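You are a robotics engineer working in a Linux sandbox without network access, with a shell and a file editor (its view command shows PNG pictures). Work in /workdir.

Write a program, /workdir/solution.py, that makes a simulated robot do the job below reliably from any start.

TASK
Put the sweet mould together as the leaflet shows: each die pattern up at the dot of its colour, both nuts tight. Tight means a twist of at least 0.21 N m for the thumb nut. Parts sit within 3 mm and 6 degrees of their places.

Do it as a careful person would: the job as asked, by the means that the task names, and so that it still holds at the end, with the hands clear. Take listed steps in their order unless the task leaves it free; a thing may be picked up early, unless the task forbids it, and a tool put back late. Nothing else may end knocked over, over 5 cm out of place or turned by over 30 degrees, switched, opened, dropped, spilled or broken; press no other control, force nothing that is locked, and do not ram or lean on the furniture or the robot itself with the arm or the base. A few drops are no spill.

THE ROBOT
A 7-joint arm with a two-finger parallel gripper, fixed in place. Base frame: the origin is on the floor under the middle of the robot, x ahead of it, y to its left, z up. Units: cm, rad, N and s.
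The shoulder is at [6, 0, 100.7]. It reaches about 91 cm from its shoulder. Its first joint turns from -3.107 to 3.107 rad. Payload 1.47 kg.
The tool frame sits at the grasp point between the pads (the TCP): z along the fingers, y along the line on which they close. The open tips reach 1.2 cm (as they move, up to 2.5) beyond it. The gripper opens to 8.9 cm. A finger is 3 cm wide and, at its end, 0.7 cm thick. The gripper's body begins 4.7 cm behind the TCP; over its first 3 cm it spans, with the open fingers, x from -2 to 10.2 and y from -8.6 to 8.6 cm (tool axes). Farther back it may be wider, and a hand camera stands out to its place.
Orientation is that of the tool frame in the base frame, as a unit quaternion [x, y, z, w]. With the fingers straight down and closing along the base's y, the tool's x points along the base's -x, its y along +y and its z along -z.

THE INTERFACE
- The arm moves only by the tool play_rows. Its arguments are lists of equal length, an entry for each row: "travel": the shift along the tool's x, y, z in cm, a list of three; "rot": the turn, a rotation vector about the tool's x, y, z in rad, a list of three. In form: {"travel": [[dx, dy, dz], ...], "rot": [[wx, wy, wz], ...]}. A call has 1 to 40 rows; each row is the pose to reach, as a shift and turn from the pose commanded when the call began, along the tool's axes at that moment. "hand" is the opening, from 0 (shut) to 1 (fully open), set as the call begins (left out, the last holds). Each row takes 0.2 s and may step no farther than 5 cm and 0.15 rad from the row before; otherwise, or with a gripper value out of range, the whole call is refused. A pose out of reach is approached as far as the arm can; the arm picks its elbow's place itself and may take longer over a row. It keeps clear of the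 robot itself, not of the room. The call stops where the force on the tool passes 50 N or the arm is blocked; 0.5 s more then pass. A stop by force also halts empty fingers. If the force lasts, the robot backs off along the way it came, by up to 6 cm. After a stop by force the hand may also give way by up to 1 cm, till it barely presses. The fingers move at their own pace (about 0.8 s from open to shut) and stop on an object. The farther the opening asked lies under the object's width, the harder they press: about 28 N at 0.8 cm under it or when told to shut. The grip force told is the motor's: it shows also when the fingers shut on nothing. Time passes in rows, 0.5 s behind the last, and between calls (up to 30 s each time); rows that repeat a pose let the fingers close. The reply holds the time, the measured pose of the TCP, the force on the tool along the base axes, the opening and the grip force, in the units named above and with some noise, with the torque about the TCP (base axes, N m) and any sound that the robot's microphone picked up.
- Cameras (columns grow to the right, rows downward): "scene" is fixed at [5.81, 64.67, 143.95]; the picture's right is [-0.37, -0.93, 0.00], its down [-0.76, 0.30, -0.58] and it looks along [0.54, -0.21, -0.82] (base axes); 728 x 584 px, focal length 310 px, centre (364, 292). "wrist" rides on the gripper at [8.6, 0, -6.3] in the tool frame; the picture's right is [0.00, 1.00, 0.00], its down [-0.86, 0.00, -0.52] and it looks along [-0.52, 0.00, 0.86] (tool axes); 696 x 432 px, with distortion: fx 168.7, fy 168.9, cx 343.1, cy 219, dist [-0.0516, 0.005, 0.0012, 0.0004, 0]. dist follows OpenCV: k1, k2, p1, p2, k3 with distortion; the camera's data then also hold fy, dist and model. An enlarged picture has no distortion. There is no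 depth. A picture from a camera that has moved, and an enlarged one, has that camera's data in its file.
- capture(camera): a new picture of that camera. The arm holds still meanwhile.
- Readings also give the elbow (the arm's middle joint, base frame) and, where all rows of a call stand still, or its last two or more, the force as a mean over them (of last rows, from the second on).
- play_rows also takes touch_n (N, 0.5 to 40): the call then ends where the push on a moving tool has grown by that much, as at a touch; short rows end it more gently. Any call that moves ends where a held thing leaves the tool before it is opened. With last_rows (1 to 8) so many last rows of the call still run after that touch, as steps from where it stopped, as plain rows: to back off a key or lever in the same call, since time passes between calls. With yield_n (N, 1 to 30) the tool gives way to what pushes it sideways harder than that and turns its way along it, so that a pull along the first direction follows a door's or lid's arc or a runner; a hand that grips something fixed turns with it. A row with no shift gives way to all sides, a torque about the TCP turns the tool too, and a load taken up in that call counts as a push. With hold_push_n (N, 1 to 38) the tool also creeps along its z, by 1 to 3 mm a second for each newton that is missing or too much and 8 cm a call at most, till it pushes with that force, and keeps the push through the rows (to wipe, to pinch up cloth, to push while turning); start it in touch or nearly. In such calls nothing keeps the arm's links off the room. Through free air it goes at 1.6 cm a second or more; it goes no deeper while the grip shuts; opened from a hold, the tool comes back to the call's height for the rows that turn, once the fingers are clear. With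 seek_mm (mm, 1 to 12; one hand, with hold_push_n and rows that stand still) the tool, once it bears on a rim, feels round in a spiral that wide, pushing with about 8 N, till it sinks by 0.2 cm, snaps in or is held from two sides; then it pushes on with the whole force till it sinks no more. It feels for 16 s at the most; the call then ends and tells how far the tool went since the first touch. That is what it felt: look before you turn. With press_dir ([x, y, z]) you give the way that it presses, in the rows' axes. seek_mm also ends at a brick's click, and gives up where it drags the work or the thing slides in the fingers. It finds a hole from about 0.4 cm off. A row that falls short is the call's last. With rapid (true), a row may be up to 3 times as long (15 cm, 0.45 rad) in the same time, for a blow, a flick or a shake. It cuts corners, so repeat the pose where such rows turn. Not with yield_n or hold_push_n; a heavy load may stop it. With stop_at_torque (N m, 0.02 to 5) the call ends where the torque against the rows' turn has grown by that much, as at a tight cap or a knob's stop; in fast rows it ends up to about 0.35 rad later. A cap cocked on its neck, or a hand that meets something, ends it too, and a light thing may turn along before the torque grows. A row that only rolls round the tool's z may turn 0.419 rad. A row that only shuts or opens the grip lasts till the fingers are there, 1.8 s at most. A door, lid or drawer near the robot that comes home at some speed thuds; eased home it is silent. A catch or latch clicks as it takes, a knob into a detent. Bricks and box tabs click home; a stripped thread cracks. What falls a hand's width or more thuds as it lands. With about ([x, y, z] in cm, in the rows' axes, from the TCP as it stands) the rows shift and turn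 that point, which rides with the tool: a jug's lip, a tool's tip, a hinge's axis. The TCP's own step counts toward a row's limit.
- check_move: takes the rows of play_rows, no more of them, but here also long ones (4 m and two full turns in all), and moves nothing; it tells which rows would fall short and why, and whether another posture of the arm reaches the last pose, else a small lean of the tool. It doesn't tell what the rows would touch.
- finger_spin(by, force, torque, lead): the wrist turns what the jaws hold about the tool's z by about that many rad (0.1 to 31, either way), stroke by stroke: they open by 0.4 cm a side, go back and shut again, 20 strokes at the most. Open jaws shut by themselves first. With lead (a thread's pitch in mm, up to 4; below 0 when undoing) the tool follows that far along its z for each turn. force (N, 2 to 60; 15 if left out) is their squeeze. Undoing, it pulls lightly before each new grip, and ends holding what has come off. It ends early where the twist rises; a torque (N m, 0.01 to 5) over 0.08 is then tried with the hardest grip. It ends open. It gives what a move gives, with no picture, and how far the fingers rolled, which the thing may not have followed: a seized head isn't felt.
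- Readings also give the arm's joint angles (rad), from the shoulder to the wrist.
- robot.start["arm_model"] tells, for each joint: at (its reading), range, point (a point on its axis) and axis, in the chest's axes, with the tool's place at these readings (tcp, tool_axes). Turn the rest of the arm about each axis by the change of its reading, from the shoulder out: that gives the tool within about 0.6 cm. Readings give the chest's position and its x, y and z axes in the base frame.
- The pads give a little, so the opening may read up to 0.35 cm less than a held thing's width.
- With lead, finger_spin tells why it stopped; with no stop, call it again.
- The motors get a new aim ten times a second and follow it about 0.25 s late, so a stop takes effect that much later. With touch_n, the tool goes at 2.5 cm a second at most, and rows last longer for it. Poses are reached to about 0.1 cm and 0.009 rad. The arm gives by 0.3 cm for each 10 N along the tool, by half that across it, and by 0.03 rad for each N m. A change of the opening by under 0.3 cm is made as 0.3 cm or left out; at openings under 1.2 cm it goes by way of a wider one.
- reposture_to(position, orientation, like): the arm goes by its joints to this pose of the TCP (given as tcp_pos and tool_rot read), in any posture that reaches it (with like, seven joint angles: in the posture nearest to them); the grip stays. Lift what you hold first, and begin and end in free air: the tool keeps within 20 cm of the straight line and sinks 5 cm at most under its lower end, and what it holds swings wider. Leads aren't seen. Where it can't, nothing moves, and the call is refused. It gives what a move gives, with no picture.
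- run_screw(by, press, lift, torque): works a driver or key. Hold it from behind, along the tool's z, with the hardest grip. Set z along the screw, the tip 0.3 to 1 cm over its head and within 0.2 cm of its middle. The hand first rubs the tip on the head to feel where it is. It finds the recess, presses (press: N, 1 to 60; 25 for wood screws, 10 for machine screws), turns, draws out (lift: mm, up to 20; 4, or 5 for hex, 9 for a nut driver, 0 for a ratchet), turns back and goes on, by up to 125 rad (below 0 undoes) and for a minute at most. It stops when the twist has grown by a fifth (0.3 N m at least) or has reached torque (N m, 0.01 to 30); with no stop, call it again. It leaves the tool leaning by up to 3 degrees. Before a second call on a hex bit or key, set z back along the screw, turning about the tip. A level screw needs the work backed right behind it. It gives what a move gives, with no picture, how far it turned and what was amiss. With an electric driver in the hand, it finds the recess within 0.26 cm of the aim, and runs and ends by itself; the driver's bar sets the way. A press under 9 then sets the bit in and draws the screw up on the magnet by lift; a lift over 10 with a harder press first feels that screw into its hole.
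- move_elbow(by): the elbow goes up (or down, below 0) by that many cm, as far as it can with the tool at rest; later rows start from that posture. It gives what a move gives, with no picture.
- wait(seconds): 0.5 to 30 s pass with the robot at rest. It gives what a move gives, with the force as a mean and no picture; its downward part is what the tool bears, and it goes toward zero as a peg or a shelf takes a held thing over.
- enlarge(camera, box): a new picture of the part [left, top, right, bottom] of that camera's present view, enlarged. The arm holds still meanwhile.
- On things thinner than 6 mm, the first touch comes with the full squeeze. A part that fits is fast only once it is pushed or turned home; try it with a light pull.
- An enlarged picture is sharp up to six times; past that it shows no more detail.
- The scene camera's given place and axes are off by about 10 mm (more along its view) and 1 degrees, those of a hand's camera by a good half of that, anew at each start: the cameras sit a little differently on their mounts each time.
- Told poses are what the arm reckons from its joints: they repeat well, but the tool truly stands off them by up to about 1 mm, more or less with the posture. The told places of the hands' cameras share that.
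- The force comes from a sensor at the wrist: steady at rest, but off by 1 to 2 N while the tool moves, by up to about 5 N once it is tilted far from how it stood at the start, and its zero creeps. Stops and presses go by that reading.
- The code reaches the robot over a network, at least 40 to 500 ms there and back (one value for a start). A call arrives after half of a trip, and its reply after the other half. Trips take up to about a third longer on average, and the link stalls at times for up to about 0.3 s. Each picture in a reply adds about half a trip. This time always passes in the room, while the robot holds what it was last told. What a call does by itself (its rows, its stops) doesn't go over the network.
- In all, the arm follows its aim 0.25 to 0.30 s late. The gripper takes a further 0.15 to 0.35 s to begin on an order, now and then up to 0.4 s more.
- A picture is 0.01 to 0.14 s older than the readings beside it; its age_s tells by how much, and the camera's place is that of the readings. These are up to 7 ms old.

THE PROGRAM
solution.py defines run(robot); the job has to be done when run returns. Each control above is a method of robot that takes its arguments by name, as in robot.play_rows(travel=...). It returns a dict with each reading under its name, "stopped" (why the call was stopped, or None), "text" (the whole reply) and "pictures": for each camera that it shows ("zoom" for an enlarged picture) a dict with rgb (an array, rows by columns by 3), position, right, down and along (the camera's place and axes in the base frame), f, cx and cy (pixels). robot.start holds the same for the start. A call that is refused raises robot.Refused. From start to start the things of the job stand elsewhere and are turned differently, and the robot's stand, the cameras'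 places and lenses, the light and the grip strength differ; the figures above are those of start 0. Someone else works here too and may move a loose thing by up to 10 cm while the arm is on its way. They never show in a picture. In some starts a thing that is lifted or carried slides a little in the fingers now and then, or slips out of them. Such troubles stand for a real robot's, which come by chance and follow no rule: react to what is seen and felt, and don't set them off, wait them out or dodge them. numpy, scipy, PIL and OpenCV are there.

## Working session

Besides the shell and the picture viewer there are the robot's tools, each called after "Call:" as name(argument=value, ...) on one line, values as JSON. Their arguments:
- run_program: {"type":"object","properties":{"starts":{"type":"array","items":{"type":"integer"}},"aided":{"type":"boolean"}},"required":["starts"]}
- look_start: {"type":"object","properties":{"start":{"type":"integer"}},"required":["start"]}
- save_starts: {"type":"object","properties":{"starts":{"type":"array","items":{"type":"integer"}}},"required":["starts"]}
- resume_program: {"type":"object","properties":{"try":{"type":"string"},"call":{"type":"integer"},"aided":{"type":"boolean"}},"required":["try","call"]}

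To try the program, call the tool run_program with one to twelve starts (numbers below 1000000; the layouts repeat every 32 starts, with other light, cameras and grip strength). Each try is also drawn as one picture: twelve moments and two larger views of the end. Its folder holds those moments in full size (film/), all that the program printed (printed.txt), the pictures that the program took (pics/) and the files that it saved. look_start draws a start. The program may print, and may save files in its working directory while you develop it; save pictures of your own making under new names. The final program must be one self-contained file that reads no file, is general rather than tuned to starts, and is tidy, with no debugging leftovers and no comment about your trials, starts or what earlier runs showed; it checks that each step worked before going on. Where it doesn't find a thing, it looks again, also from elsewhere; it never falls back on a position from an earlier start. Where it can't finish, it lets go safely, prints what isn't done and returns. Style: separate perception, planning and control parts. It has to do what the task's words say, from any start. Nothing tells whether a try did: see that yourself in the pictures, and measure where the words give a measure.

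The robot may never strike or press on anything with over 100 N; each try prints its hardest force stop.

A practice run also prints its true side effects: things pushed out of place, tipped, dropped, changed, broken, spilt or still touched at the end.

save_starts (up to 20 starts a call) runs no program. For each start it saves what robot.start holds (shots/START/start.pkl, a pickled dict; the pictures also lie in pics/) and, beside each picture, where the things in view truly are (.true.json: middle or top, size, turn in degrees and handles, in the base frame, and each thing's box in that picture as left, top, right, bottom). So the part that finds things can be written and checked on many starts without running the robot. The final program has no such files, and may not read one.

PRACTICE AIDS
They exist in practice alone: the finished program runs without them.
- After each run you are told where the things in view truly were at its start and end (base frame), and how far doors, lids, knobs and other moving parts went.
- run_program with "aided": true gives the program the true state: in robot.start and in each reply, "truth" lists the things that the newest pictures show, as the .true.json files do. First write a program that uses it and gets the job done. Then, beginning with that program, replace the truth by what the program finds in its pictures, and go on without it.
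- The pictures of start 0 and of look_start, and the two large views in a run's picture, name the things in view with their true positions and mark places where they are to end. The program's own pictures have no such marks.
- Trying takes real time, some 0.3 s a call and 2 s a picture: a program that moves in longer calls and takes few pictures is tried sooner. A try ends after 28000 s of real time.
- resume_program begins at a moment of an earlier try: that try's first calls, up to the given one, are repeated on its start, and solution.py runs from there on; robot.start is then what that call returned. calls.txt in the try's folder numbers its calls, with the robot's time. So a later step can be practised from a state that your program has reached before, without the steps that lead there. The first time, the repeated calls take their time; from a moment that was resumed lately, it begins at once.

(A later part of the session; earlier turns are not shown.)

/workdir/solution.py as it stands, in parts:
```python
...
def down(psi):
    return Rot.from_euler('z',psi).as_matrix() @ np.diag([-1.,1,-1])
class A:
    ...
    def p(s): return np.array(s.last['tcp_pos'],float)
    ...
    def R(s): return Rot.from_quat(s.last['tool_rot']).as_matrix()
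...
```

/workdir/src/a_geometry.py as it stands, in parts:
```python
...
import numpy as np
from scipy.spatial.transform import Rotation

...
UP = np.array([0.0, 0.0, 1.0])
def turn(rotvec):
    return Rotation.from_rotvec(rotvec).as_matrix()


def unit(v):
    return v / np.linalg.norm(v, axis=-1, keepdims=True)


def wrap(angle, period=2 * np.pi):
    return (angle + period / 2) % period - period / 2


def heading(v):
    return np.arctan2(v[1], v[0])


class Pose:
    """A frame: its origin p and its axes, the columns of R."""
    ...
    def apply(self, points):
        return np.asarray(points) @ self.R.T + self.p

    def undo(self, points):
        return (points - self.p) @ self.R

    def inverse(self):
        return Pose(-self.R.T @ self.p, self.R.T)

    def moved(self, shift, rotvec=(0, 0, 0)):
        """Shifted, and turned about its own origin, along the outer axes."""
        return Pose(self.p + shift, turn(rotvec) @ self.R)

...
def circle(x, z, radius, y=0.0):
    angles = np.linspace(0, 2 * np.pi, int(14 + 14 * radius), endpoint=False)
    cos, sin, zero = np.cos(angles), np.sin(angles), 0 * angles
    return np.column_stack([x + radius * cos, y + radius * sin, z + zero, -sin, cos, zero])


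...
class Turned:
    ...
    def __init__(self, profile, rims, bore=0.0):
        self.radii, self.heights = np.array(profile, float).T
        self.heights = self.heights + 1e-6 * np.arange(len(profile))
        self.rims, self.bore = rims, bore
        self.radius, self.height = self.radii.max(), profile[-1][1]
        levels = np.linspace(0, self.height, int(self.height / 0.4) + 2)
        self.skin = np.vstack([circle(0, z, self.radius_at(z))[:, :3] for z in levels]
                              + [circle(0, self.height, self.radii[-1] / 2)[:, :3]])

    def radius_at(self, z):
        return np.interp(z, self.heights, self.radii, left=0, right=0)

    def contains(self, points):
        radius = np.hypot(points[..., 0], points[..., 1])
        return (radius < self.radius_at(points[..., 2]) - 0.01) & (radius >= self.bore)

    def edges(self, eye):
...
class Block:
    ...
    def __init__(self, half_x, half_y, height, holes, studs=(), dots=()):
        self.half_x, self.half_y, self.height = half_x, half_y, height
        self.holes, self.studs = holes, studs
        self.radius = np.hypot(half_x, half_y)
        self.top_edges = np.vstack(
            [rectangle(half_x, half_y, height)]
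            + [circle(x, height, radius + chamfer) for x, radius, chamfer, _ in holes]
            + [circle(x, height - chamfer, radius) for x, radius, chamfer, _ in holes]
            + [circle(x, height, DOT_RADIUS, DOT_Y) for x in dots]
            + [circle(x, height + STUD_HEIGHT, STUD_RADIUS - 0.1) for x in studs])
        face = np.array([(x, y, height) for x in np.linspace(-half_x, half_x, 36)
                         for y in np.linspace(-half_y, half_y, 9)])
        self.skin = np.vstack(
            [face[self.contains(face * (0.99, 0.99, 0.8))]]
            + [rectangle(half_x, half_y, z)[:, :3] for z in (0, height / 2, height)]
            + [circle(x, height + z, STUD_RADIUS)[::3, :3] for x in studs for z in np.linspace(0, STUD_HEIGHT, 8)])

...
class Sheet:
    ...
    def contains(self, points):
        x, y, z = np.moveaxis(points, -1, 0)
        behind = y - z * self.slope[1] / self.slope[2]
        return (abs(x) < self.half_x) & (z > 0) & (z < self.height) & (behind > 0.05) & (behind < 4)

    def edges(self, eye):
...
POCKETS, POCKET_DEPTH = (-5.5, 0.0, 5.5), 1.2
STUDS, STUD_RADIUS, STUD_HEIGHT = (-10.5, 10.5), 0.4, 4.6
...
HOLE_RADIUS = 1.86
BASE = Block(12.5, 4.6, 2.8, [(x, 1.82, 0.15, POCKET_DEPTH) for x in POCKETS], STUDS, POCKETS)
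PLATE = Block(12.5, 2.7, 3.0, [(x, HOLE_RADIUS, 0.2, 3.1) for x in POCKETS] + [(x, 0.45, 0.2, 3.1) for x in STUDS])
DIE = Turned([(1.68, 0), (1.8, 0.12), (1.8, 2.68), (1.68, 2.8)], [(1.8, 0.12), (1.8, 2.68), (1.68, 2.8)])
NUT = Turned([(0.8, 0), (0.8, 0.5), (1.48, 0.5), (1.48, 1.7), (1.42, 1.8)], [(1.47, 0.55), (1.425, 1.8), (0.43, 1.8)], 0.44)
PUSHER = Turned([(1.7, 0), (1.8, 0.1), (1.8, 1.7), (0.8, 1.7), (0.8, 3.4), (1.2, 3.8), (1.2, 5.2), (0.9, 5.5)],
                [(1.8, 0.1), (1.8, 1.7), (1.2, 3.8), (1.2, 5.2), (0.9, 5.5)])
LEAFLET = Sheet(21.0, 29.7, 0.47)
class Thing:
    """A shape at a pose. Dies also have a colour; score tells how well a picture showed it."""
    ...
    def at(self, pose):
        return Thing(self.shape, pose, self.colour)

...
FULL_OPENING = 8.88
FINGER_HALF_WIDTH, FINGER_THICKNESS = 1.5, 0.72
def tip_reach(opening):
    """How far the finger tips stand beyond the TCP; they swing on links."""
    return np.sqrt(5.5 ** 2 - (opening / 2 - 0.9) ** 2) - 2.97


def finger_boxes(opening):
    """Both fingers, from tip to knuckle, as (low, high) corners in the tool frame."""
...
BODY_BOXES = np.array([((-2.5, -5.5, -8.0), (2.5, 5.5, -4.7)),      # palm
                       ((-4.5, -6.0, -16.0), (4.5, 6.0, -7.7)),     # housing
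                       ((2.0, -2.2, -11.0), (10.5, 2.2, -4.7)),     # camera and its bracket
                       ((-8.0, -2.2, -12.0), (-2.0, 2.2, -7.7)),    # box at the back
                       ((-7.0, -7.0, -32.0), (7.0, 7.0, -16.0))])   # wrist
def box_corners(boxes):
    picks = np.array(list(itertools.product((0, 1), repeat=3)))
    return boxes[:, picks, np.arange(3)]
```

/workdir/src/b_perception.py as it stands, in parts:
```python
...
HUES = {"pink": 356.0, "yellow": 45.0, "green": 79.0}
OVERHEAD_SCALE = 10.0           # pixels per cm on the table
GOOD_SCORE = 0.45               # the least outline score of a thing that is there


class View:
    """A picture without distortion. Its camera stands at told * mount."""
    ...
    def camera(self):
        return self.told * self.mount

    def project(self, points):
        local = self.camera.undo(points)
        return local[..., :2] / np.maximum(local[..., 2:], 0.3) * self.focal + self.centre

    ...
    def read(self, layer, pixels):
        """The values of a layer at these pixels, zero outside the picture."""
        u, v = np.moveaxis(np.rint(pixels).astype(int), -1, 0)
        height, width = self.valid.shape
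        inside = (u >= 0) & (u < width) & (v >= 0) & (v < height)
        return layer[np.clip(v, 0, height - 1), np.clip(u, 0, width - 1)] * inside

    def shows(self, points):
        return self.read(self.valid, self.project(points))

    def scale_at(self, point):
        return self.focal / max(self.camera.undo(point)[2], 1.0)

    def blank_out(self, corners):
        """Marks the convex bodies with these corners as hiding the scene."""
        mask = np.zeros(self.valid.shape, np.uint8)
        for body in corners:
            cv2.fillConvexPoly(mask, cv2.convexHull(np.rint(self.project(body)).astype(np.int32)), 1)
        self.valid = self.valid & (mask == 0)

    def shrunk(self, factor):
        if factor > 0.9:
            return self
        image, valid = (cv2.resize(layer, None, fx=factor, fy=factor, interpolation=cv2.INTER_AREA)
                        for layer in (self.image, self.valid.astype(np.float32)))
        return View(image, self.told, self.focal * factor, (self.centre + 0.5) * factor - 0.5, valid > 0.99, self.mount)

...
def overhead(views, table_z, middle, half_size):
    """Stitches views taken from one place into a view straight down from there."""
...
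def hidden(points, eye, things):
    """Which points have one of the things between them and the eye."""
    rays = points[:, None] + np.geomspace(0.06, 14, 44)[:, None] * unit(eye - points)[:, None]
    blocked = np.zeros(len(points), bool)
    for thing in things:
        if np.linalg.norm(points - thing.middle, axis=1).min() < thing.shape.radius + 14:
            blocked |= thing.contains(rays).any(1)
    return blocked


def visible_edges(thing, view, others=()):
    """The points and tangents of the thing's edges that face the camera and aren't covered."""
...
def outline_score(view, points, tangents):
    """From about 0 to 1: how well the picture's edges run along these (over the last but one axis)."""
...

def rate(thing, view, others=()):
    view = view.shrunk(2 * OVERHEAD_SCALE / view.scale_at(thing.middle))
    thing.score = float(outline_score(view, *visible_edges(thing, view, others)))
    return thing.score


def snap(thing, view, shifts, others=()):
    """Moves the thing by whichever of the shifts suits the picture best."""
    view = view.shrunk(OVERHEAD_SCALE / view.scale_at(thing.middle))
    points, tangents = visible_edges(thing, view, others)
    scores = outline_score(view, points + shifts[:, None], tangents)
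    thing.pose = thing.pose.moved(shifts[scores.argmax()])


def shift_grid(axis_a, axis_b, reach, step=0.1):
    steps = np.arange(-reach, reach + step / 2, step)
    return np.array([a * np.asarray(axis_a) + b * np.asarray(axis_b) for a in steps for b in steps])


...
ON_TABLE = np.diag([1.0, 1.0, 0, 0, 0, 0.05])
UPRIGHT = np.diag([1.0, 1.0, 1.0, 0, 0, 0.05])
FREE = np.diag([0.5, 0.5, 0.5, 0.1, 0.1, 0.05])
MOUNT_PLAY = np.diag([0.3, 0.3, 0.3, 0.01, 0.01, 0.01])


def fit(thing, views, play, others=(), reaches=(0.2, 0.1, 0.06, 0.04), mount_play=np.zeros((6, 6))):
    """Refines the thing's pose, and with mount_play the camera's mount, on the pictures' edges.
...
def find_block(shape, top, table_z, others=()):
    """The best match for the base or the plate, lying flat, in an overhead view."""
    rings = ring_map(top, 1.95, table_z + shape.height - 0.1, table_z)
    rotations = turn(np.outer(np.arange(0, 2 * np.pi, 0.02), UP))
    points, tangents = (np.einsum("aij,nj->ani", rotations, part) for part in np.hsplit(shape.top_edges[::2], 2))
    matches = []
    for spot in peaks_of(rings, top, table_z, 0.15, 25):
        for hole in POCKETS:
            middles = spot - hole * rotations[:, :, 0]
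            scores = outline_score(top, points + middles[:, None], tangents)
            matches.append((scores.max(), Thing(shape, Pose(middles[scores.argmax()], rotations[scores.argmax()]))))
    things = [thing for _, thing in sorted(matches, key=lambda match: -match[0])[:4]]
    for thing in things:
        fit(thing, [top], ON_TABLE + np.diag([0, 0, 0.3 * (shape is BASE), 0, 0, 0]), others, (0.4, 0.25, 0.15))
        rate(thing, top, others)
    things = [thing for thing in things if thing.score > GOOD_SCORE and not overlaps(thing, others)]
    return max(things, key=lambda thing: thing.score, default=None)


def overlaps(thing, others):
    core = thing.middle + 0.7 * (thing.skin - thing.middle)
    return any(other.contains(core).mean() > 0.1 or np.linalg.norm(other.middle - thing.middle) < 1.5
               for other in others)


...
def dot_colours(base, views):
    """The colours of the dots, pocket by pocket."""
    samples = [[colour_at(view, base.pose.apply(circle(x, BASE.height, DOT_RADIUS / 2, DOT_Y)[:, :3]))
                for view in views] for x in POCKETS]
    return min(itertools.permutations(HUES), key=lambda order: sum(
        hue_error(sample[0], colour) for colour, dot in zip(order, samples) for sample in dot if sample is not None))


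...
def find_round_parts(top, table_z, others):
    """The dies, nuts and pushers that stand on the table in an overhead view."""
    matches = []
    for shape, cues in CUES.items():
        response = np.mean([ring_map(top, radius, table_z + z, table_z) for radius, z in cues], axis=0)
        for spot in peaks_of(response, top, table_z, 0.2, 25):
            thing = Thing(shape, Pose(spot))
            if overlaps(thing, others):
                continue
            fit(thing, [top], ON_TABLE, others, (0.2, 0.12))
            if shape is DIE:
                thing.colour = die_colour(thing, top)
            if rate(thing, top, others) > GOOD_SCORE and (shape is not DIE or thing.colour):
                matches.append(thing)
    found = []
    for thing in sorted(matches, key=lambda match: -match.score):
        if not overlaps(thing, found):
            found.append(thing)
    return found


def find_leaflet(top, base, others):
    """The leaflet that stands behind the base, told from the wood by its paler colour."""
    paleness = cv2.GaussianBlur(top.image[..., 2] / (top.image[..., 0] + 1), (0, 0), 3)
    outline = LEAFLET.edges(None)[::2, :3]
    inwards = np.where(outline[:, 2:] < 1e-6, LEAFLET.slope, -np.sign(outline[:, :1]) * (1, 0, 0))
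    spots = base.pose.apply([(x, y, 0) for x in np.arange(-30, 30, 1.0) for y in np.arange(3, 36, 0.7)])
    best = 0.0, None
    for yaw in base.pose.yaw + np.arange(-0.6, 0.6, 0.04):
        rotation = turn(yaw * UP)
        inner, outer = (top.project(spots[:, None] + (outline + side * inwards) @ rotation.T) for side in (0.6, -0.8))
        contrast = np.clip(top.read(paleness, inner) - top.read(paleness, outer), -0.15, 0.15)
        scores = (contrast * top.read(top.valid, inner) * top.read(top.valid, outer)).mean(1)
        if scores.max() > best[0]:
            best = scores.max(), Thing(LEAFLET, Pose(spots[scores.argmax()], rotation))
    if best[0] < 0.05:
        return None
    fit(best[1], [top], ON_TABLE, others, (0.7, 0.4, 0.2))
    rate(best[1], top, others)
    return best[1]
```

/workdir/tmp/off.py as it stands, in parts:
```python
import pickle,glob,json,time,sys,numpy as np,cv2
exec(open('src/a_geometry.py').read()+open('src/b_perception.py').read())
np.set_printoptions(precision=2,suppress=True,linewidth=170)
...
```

View /workdir/tmp/a.png

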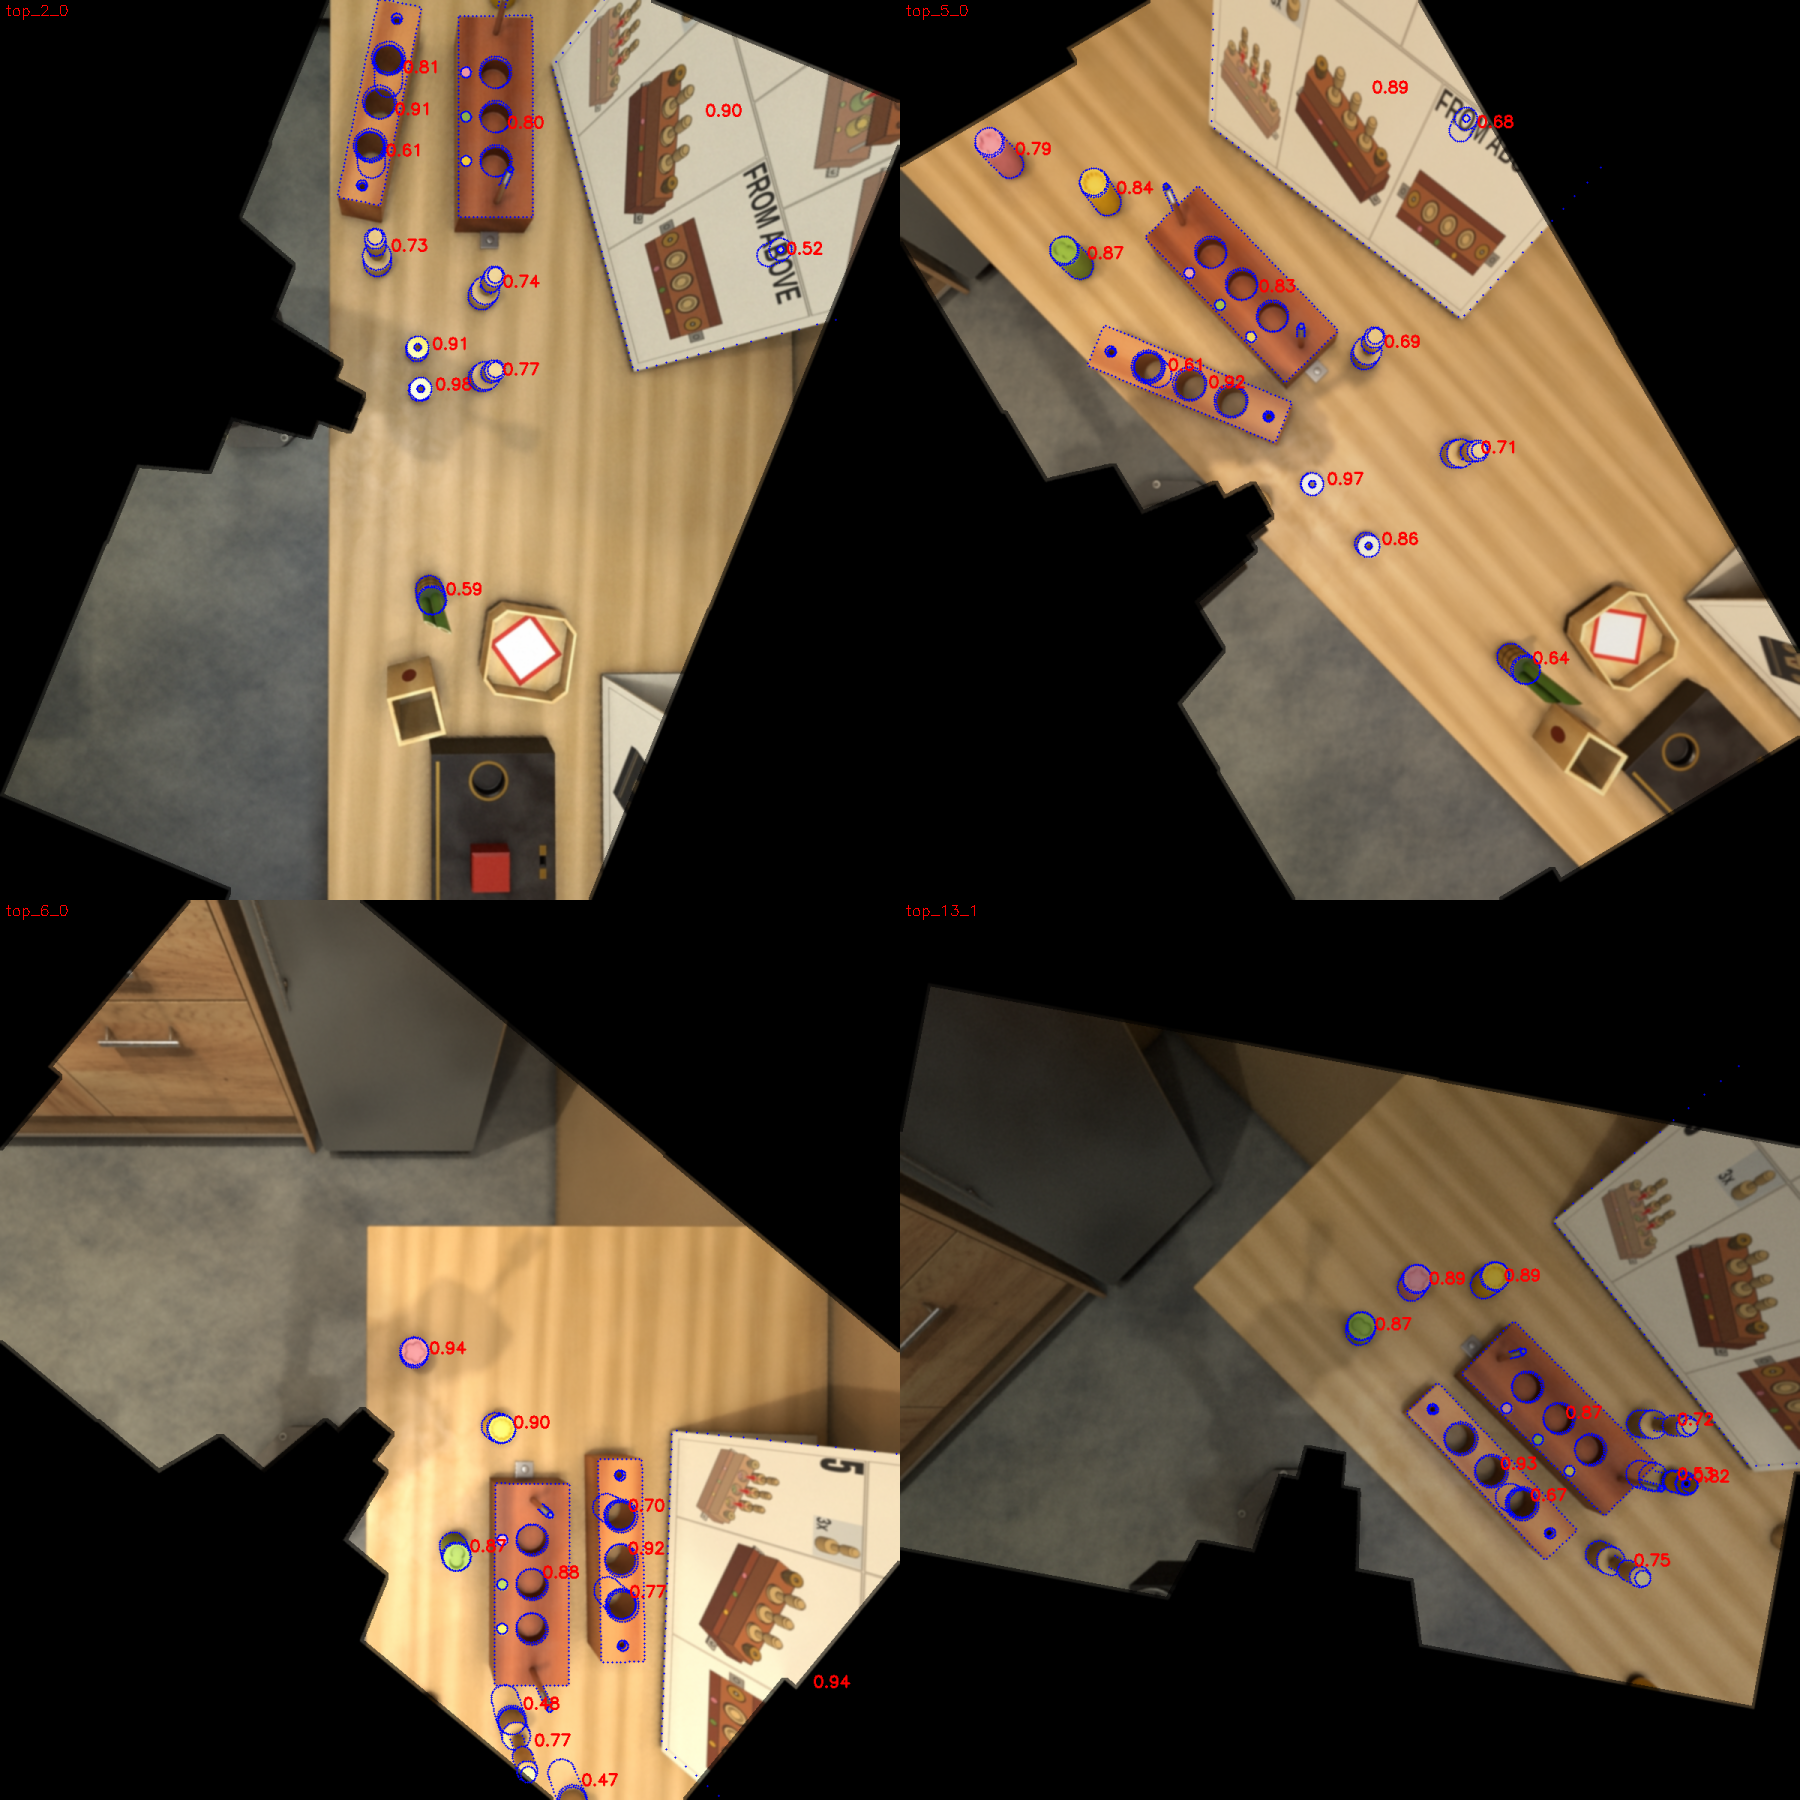

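```bash
cd /workdir; python3 - <<'E'
s=open('src/b_perception.py').read()
s=s.replace('''GOOD_SCORE = 0.45               # the least outline score of a thing that is there
''','''LEAST_SCORE = {BASE: 0.65, PLATE: 0.65, DIE: 0.7, NUT: 0.7, PUSHER: 0.55, LEAFLET: 0.5}
''')
s=s.replace('''    rays = points[:, None] + np.geomspace(0.06, 14, 44)[:, None] * unit(eye - points)[:, None]
    blocked = np.zeros(len(points), bool)
    for thing in things:
        if np.linalg.norm(points - thing.middle, axis=1).min() < thing.shape.radius + 14:
            blocked |= thing.contains(rays).any(1)
    return blocked
''','''    towards = unit(eye - points)
    rays = points[:, None] + np.geomspace(0.06, 30, 52)[:, None] * towards[:, None]
    blocked = np.zeros(len(points), bool)
    for thing in things:
        near = np.linalg.norm(np.cross(thing.middle - points, towards), axis=1) < thing.shape.radius + 3
        blocked[near] |= thing.contains(rays[near]).any(1)
    return blocked
''')
s=s.replace('''def rate(thing, view, others=()):
    view = view.shrunk(2 * OVERHEAD_SCALE / view.scale_at(thing.middle))
    thing.score = float(outline_score(view, *visible_edges(thing, view, others)))
    return thing.score
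''','''def is_there(thing, view, others=()):
    """Scores the thing on the picture, and tells whether that is good enough."""
    view = view.shrunk(2 * OVERHEAD_SCALE / view.scale_at(thing.middle))
    thing.score = float(outline_score(view, *visible_edges(thing, view, others)))
    return thing.score > LEAST_SCORE[thing.shape]


def in_sight(thing, view, others):
    """Whether most of the thing would show in the picture."""
    return view.shows(visible_edges(thing, view, others)[0]).sum() > 0.6 * len(visible_edges(thing, view)[0])
''')
s=s.replace('''        rate(thing, top, others)
    things = [thing for thing in things if thing.score > GOOD_SCORE and not overlaps(thing, others)]
''','''    things = [thing for thing in things if is_there(thing, top, others) and not overlaps(thing, others)]
''')
s=s.replace('''    core = thing.middle + 0.7 * (thing.skin - thing.middle)
    return any(other.contains(core).mean() > 0.1 or np.linalg.norm(other.middle - thing.middle) < 1.5
               for other in others)
''','''    core = thing.middle + 0.7 * (thing.skin - thing.middle)
    return any(other.shape.spans(other.pose.undo(core)).mean() > 0.1 for other in others)
''')
s=s.replace('''            if overlaps(thing, others):
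                continue
''','''            if overlaps(thing, others) or not in_sight(thing, top, others):
                continue
''')
s=s.replace('''            if rate(thing, top, others) > GOOD_SCORE and (shape is not DIE or thing.colour):''','''            if is_there(thing, top, others) and (shape is not DIE or thing.colour):''')
s=s.replace('''    rate(best[1], top, others)
    return best[1]
''','''    return best[1] if is_there(best[1], top, others) else None


def locate(thing, view, others, reach):
    """Finds a thing again within reach of where it stood."""
    snap(thing, view, shift_grid((1, 0, 0), (0, 1, 0), reach), others)
    fit(thing, [view], ON_TABLE, others, (0.3, 0.15, 0.08, 0.05))
    return is_there(thing, view, others)


def locate_in_hand(part, view, tool, others):
    """Finds a held part, which may have slid along the pads or swung between them."""
    axes = np.kron(np.eye(2), tool.R)
    snap(part, view, shift_grid(tool.R[:, 0], tool.R[:, 2], 0.8), others)
    fit(part, [view], axes @ IN_HAND, others, (0.3, 0.2, 0.1, 0.06, 0.04))
    return is_there(part, view, others)


def calibrate(base, views, others):
    """Finds how the camera truly sits on the hand, and the base, from views from several sides."""
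    rows, middles = [], []
    for view in views:
        seen = base.at(base.pose)
        snap(seen, view, shift_grid((1, 0, 0), (0, 1, 0), 2.0), others)
        fit(seen, [view], UPRIGHT, others, (0.5, 0.3, 0.15))
        rows.append(np.hstack([np.eye(3), -view.camera.R]))
        middles.append(seen.middle)
    rows = np.vstack(rows + [np.hstack([np.zeros((3, 3)), 0.1 * np.eye(3)])])
    middle, shift = np.split(np.linalg.lstsq(rows, np.hstack(middles + [np.zeros(3)]), rcond=None)[0], 2)
    base.pose = base.pose.moved(middle - base.middle)
    for view in views:
        view.mount = view.mount * Pose(shift)
    fit(base, views, UPRIGHT, others, (0.4, 0.25, 0.15, 0.1, 0.06, 0.04), MOUNT_PLAY)
    return all([is_there(base, view, others) for view in views])
''')
s=s.replace('''FREE = np.diag([0.5, 0.5, 0.5, 0.1, 0.1, 0.05])
''','''FREE = np.diag([0.5, 0.5, 0.5, 0.1, 0.1, 0.05])
IN_HAND = np.diag([0.5, 0.1, 0.5, 0.003, 0.05, 0.003])
''')
open('src/b_perception.py','w').write(s)

s=open('src/a_geometry.py').read()
s=s.replace('''    def contains(self, points):
        radius = np.hypot(points[..., 0], points[..., 1])
        return (radius < self.radius_at(points[..., 2]) - 0.01) & (radius >= self.bore)
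''','''    def spans(self, points):
        """Which points lie within the outer shape; contains leaves the holes out."""
        return np.hypot(points[..., 0], points[..., 1]) < self.radius_at(points[..., 2]) - 0.01

    def contains(self, points):
        return self.spans(points) & (np.hypot(points[..., 0], points[..., 1]) >= self.bore)
''')
s=s.replace('''        levels = np.linspace(0, self.height, int(self.height / 0.4) + 2)
''','''        self.box = np.array([((-self.radius, -self.radius, 0), (self.radius, self.radius, self.height))])
        levels = np.linspace(0, self.height, int(self.height / 0.4) + 2)
''')
s=s.replace('''        self.radius = np.hypot(half_x, half_y)
        self.top_edges''','''        self.radius = np.hypot(half_x, half_y)
        self.box = np.array([((-half_x, -half_y, 0), (half_x, half_y, height))])
        self.top_edges''')
s=s.replace('''    def contains(self, points):
        x, y, z = np.moveaxis(points, -1, 0)
        inside = (abs(x) < self.half_x) & (abs(y) < self.half_y) & (z > 0) & (z < self.height)
''','''    def spans(self, points):
        return ((points > self.box[0, 0]) & (points < self.box[0, 1])).all(-1)

    def contains(self, points):
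        x, y, z = np.moveaxis(points, -1, 0)
        inside = self.spans(points)
''')
s=s.replace('''(behind > 0.05) & (behind < 4)
''','''(behind > 0.05) & (y < 20)

    spans = contains
''')
s+='''

def hand_boxes(opening):
    return np.vstack([finger_boxes(opening), BODY_BOXES])
'''
open('src/a_geometry.py','w').write(s)
s=open('tmp/off.py').read()
open('tmp/off.py','w').write(s)
E
cat > src/c_planning.py <<'E'


# =============================================================================
# Planning
# =============================================================================

ARM_LENGTH, WRIST_OFFSET, HAND_LENGTH = 64.9, 7.6, 24.7
MOST_TWIST = 2.4                # of the wrist, either way from its middle
TRAVEL_HEIGHT = 8.6             # of empty fingers over the table: clear of anything loose
CARRY_GAP = 1.3                 # between a carried part and what it passes over
ALL_ROUND, TWO_WAYS = np.arange(24) * np.pi / 12, (0, np.pi)


class Mishap(Exception):
    """A step didn't work, or there is no way to do it."""


class World:
    """What is known of the table."""

    def __init__(self):
        self.table_z = 74.0     # a first guess; measured when the base is found
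        self.base = self.leaflet = None
        self.loose, self.fitted = [], []
        self.footholds = []     # points that are known to be on the table

    def things(self, but=None):
        return [thing for thing in (self.base, self.leaflet, *self.fitted, *self.loose) if thing not in (None, but)]

    def skin(self, but=None):
        return np.vstack([np.zeros((0, 3))] + [thing.skin for thing in self.things(but)])


def tool_rotation(yaw, tilt=0.0):
    """Fingers down and the camera on the side of yaw; tilt swings the fingers to that side."""
    return turn(yaw * UP) @ np.diag([1.0, -1.0, -1.0]) @ turn((0, tilt, 0))


def grown(boxes, sideways, upright):
    return boxes + np.outer((-1, 1), (sideways, sideways, upright))


def lift_needed(pose, boxes, points):
    """How far boxes at this pose have to rise to be above all the points that they would meet."""
    local = pose.undo(points[np.linalg.norm(points[:, :2] - pose.p[:2], axis=1) < 24])[:, None]
    sinking = np.where(abs(pose.R[2]) < 1e-6, 1e-6, -pose.R[2])
    low, high = (boxes[:, 0] - local) / sinking, (boxes[:, 1] - local) / sinking
    enters, leaves = np.minimum(low, high).max(2), np.maximum(low, high).min(2)
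    return leaves[enters < leaves].max(initial=-np.inf)


def room_round(tool, boxes, points):
    """The free width round the hand on its way straight down to this pose; 0 if there is none."""
    return next((gap for gap in (2.5, 1.5, 0.9, 0.5, 0.25) if lift_needed(tool, grown(boxes, gap, 0.05), points) <= 0), 0)


class Hold:
    """A way to hold a part, with the finger tips at a point of it and a gap for each finger as it comes down."""

    def __init__(self, tips, width, gap, tilt, cost):
        rotation, pad = tool_rotation(0, tilt), 0.9
        height = max(tips[2], 0.3 + FINGER_HALF_WIDTH * abs(np.sin(tilt))) + pad
        self.tool = Pose((*tips[:2], height) - (tip_reach(width) - pad) * rotation[:, 2], rotation)
        self.width, self.opening, self.cost = width, width + 2 * gap, cost
        self.boxes = np.vstack([finger_boxes(width), hand_boxes(self.opening)])


ROUND_HOLDS = {DIE: (1.45, 3.6), NUT: (0.47, 2.95), PUSHER: (3.4, 2.4)}     # height of the tips, width


def holds_for(shape, tilt=0.0):
    gaps = ((0.7, 0.0), (0.35, 0.5))
    if shape is not PLATE:
        height, width = ROUND_HOLDS[shape]
        return [Hold((0, 0, height), width, gap, tilt, cost) for gap, cost in gaps]
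    across = [Hold((x, 0, 0.9), 2 * PLATE.half_y, gap, tilt, cost + 0.3 * abs(x))
              for gap, cost in gaps for x in (0, -1.5, 1.5, -3, 3)]
    wall = PLATE.half_y - np.sqrt(HOLE_RADIUS ** 2 - FINGER_HALF_WIDTH ** 2)
    by_hole = [Hold((0, side * (PLATE.half_y - wall / 2), 1.8), wall, 0.7, 0, 2.5) for side in (-1, 1)]
    return across + by_hole * (tilt == 0)


class Transfer:
    """How a part gets to its goal: the hold, the tool's pose in the part's frame, and the part's last pose."""

    def __init__(self, hold, grasp, goal):
        self.hold, self.grasp, self.goal = hold, grasp, goal


class Planner:
    def __init__(self, world, shoulder):
        self.world, self.shoulder = world, shoulder

    def azimuth(self, point):
        return heading(point - self.shoulder)

    def twist(self, tool):
        """The tool's yaw against the arm's direction: about minus the last joint's angle."""
        return wrap(tool.yaw - self.azimuth(tool.p))

    def reach_left(self, tool):
        wrist = tool.undo(self.shoulder) + HAND_LENGTH * UP
        return ARM_LENGTH - np.hypot(np.hypot(*wrist[:2]) - WRIST_OFFSET, wrist[2])

    def station(self, azimuth):
        """A high pose in which the camera looks straight down at the table."""
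        spot = self.shoulder[:2] + 45 * np.array([np.cos(azimuth), np.sin(azimuth)])
        return Pose((*spot, self.world.table_z + 30), tool_rotation(azimuth, 0.54))

    def viewpoint(self, target, twist, tilt, distance):
        """A pose, clear of everything, that has the target ahead of the fingers."""
        rotation = tool_rotation(self.azimuth(target) + twist, tilt)
        tool = Pose(target - distance * rotation[:, 2], rotation)
        return tool.moved(max(0, lift_needed(tool, grown(hand_boxes(0), 2.5, 2), self.world.skin())) * UP)

    def stances(self, pose, hold, turns, points):
        """(cost, twist, the pose turned) for each turn in which the hand can come down on a part there."""
        found = []
        for angle in turns:
            turned = pose * Pose((0, 0, 0), turn(angle * UP))
            tool = turned * hold.tool
            twist, reach_left = self.twist(tool), self.reach_left(tool)
            if abs(twist) < MOST_TWIST and reach_left > 1.2 and (room := room_round(tool, hold.boxes, points)):
                camera_out = np.linalg.norm(tool.apply((10, 0, 0)) - self.world.base.pose.p)
                found.append((1 / room + 1 / reach_left + max(0, abs(twist) - 1.9) + 0.01 * camera_out, twist, turned))
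        return found

    def transfer(self, part, goal, tilt=0.0, goal_turns=TWO_WAYS):
        """The best way to bring the part to the goal, or None."""
        points, best = self.world.skin(but=part), (np.inf, None)
        for hold in holds_for(part.shape, tilt):
            if hold.cost + 1 > best[0]:
                continue
            picks = self.stances(part.pose, hold, TWO_WAYS if part.shape is PLATE else ALL_ROUND, points)
            places = self.stances(goal, hold, goal_turns, points) if picks else []
            for (pick_cost, pick_twist, pick), (place_cost, place_twist, place) in itertools.product(picks, places):
                cost = hold.cost + pick_cost + place_cost + 0.25 * abs(pick_twist - place_twist)
                if cost < best[0]:
                    turned = part.pose.inverse() * pick
                    best = cost, Transfer(hold, turned * hold.tool, place * turned.inverse())
        return best[1]

    def free_spots(self, part):
        """Poses on the table with room round them, well within the arm's reach; the nearest first."""
        points, here = self.world.skin(but=part), part.pose.p
        spots = [here + share * (foothold - here) for foothold in self.world.footholds for share in np.arange(0.1, 1, 0.1)]
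        for spot in sorted(spots, key=lambda spot: np.linalg.norm(spot - here)):
            pose = Pose((*spot[:2], self.world.table_z), turn(part.pose.yaw * UP))
            if (self.reach_left(pose * holds_for(part.shape)[0].tool) > 4 and np.linalg.norm(spot - here) > 3
                    and lift_needed(pose, grown(part.shape.box, 2.5, 0), points) <= 0):
                yield pose

    def relocation(self, part):
        """A transfer to a free spot, with the hand leaning as far as it takes; or None."""
        turns = TWO_WAYS if part.shape is PLATE else ALL_ROUND
        for spot in itertools.islice(self.free_spots(part), 0, 12, 3):
            for tilt in (0.3, 0.45, 0.6, -0.3, -0.45):
                if transfer := self.transfer(part, spot, tilt, turns):
                    return transfer
        return None

    def track(self, start, twist, goal, pull, step):
        """Poses from start, where the wrist has that twist, to goal; bowed towards the robot by pull."""
        swing = self.twist(goal) - twist + wrap(self.azimuth(goal.p) - self.azimuth(start.p))
        rest = Rotation.from_matrix(turn(-swing * UP) @ goal.R @ start.R.T).as_rotvec()
        length = np.linalg.norm(goal.p - start.p) + 2 * pull
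        count = int(max(length / step, (abs(swing) + np.linalg.norm(rest)) / (0.05 * step))) + 1
        bow = pull * unit((self.shoulder - (start.p + goal.p) / 2) * (1, 1, 0))
        return [Pose(start.p + s * (goal.p - start.p) + np.sin(np.pi * s) * bow,
                     turn(s * swing * UP) @ turn(s * rest) @ start.R) for s in np.linspace(0, 1, count + 1)]

    def route(self, start, twist, goal, opening, load=None):
        """Poses from straight above start to straight above goal, over everything in between."""
        points, step = self.world.skin(but=load), 1.5 if load else 2.8
        side, floor = step / 2 + 0.8, self.world.table_z + (0 if load else TRAVEL_HEIGHT - CARRY_GAP)
        bodies = [(Pose((0, 0, 0)), grown(hand_boxes(opening), side, CARRY_GAP))]
        if load:
            bodies.append((start.inverse() * load.pose, grown(load.shape.box, side, CARRY_GAP)))

        def least_height(tool):
            return tool.p[2] + max(max(lift_needed(tool * place, boxes, points),
                                       floor - (tool * place).apply(box_corners(boxes))[..., 2].min())
                                   for place, boxes in bodies)

        best = np.inf, None
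        for pull in (0, 8, 16):
            track = self.track(start, twist, goal, pull, step)
            least = np.array([least_height(tool) if load else max(least_height(tool), tool.p[2]) for tool in track])
            least = maximum_filter1d(least, 3)
            heights = np.minimum(np.maximum.accumulate(least), np.maximum.accumulate(least[::-1])[::-1])
            poses = [tool.moved((height - tool.p[2]) * UP) for tool, height in zip(track, heights)]
            excess = heights.max() - max(heights[0], heights[-1])
            if excess + 0.3 * pull < best[0] and min(map(self.reach_left, poses)) > 0.2:
                best = excess + 0.3 * pull, poses
            if best[0] < 0.3 * (pull + 8):
                break
        if best[1] is None:
            raise Mishap("there is no free way for the hand")
        return best[1]

    def stroke_range(self, nut, hold):
        """The twists, high and low, between which the hand can turn a nut without meeting anything."""
        points, twists = self.world.skin(but=nut), np.arange(-MOST_TWIST, MOST_TWIST + 0.01, 0.1)
        rooms = np.array([room_round(self.on_nut(nut, hold, twist), hold.boxes, points) for twist in twists])
        for room in (2.5, 1.5, 0.9):
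            spans = [(high, low) for high in range(len(twists)) for low in range(max(0, high - 30), high - 11)
                     if rooms[low:high + 1].min() >= room]
            if spans:
                return twists[list(max(spans, key=lambda span: 3 * (span[0] - span[1]) - abs(twists[list(span)]).max()))]
        raise Mishap("there is no room to turn the nut")

    def on_nut(self, nut, hold, twist):
        return Pose(nut.pose.p, turn((self.azimuth(nut.pose.p) + twist) * UP)) * hold.tool
E
sed -i 's/^from scipy.spatial.transform import Rotation/from scipy.ndimage import maximum_filter1d\nfrom scipy.spatial.transform import Rotation/' src/a_geometry.py
cat > src/d_control.py <<'E'


# =============================================================================
# Control
# =============================================================================

TILES = [(x, y, x + 0.375, y + 0.375) for x in (0.15, 0.47) for y in (0.12, 0.41)]     # shares of the picture


def line(start, end, step, turn_step=0.14):
    """Poses after start up to end, no more than a step apart."""
    shift, rotvec = end.p - start.p, Rotation.from_matrix(end.R @ start.R.T).as_rotvec()
    count = int(max(np.linalg.norm(shift) / step, np.linalg.norm(rotvec) / turn_step)) + 1
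    return [start.moved(s * shift, s * rotvec) for s in np.arange(1, count + 1) / count]


class Arm:
    """Moves the tool. Its poses are kept in line with the camera's, which is what bias is for."""

    def __init__(self, robot):
        self.robot, self.reading, self.bias = robot, robot.start, np.zeros(3)
        self.aim = self.pose

    @property
    def pose(self):
        return Pose(self.reading["tcp_pos"] + self.bias, Rotation.from_quat(self.reading["tool_rot"]).as_matrix())

    @property
    def width(self):
        return max(0.0, self.reading["width"])

    def shift_bias(self, shift):
        self.bias, self.aim = self.bias + shift, self.aim.moved(shift)

    def play(self, poses, opening=None, **options):
        """One call of rows; tells why it was stopped, if it was."""
        rows = [self.aim.inverse() * pose for pose in poses]
        if opening is not None:
            options["hand"] = min(1.0, opening / FULL_OPENING)
        self.reading = self.robot.play_rows(travel=[row.p.tolist() for row in rows],
                                            rot=[Rotation.from_matrix(row.R).as_rotvec().tolist() for row in rows], **options)
        self.aim = self.pose if self.reading["stopped"] else poses[-1]
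        return self.reading["stopped"]

    def follow(self, poses, step=4.0, opening=None):
        poses = [self.aim, *poses]
        rows = [row for start, end in zip(poses, poses[1:]) for row in line(start, end, step, 0.145)]
        for calls in np.array_split(np.array(rows), len(rows) // 21 + 1):
            if stop := self.play(calls, opening):
                raise Mishap(f"the arm was stopped: {stop}")
        if np.linalg.norm(self.pose.p - self.aim.p) > 0.8:
            self.aim = self.pose
            raise Mishap("the arm didn't get where it was sent")

    def settle(self, target):
        """Goes to a pose close by, and makes up for the last tenths of a millimetre."""
        self.follow([target], 1.5)
        for _ in range(3):
            error = (self.pose.p - target.p) * (1, 1, 0)
            if np.linalg.norm(error) < 0.04:
                break
            self.follow([self.aim.moved(-0.7 * error)])

    def rise(self, height):
        self.follow([self.aim.moved(height * UP)], 2.0)

    def feel_down(self, depth, force, step):
        """Sinks by up to depth; tells why it stopped, if it did."""
        return self.play(line(self.aim, self.aim.moved(-depth * UP), max(step, depth / 39)), touch_n=force)

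    def set_opening(self, opening):
        self.play([self.aim], opening)

    def roll(self, angle, step, sink=0.0, **options):
        """Turns the tool clockwise, as seen from above, and sinks as it does."""
        shares = np.linspace(0, 1, int(abs(angle) / step) + 2)[1:]
        return self.play([self.aim.moved(-s * sink * UP, -s * angle * UP) for s in shares], **options)

    def torque(self, readings=1):
        """The twist on the tool about the vertical, as a mean."""
        values = [self.reading["wrist_torque"][2]]
        for _ in range(readings - 1):
            self.play([self.aim])
            values.append(self.reading["wrist_torque"][2])
        return np.mean(values)


def told_pose(picture):
    axes = np.column_stack([picture["right"], picture["down"], picture["along"]])
    return Pose(picture["position"], Rotation.from_matrix(axes).as_matrix())


class Camera:
    """The camera on the hand. It is told to sit at on_tool, and truly sits at on_tool * mount."""

    def __init__(self, robot, arm):
        self.robot, self.arm, self.lens = robot, arm, robot.start["pictures"]["wrist"]
        self.size = np.array(self.lens["rgb"].shape[1::-1])
        self.on_tool, self.mount = arm.pose.inverse() * told_pose(self.lens), Pose((0, 0, 0))
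        self.sightings = []

    def enlarged(self, box):
        picture = self.robot.enlarge(camera="wrist", box=[int(side) for side in box])["pictures"]["zoom"]
        told = told_pose(picture)
        self.sightings.append((self.arm.pose.R, told.p - self.arm.reading["tcp_pos"]))
        self.arm.shift_bias(told.p - self.arm.pose.apply(self.on_tool.p))
        view = View(picture["rgb"], told, picture["f"], (picture["cx"] - 0.5, picture["cy"] - 0.5),
                    np.ones(picture["rgb"].shape[:2], bool), self.mount)
        view.blank_out(self.arm.pose.apply(box_corners(np.vstack([finger_boxes(self.arm.width), BODY_BOXES[:1]]))))
        return view

    def tiles(self):
        return [self.enlarged(np.tile(self.size, 2) * tile) for tile in TILES]

    def look_at(self, points, margin):
        """A view that takes in these points and a margin round them."""
        lens = self.lens
        local = (self.arm.pose * self.on_tool * self.mount).undo(points)
        depth = np.maximum(local[:, 2:], 2.0)
        flat = np.clip(np.vstack([(local[:, :2] + side * margin) / depth for side in (-1, 1)]), -2, 2)
        square = (flat ** 2).sum(1, keepdims=True)
        flat *= 1 + lens["dist"][0] * square + lens["dist"][1] * square ** 2
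        pixels = flat * (lens["f"], lens["fy"]) + (lens["cx"], lens["cy"])
        middle, half = (pixels.max(0) + pixels.min(0)) / 2, np.maximum(np.ptp(pixels, axis=0) / 2, self.size / 12)
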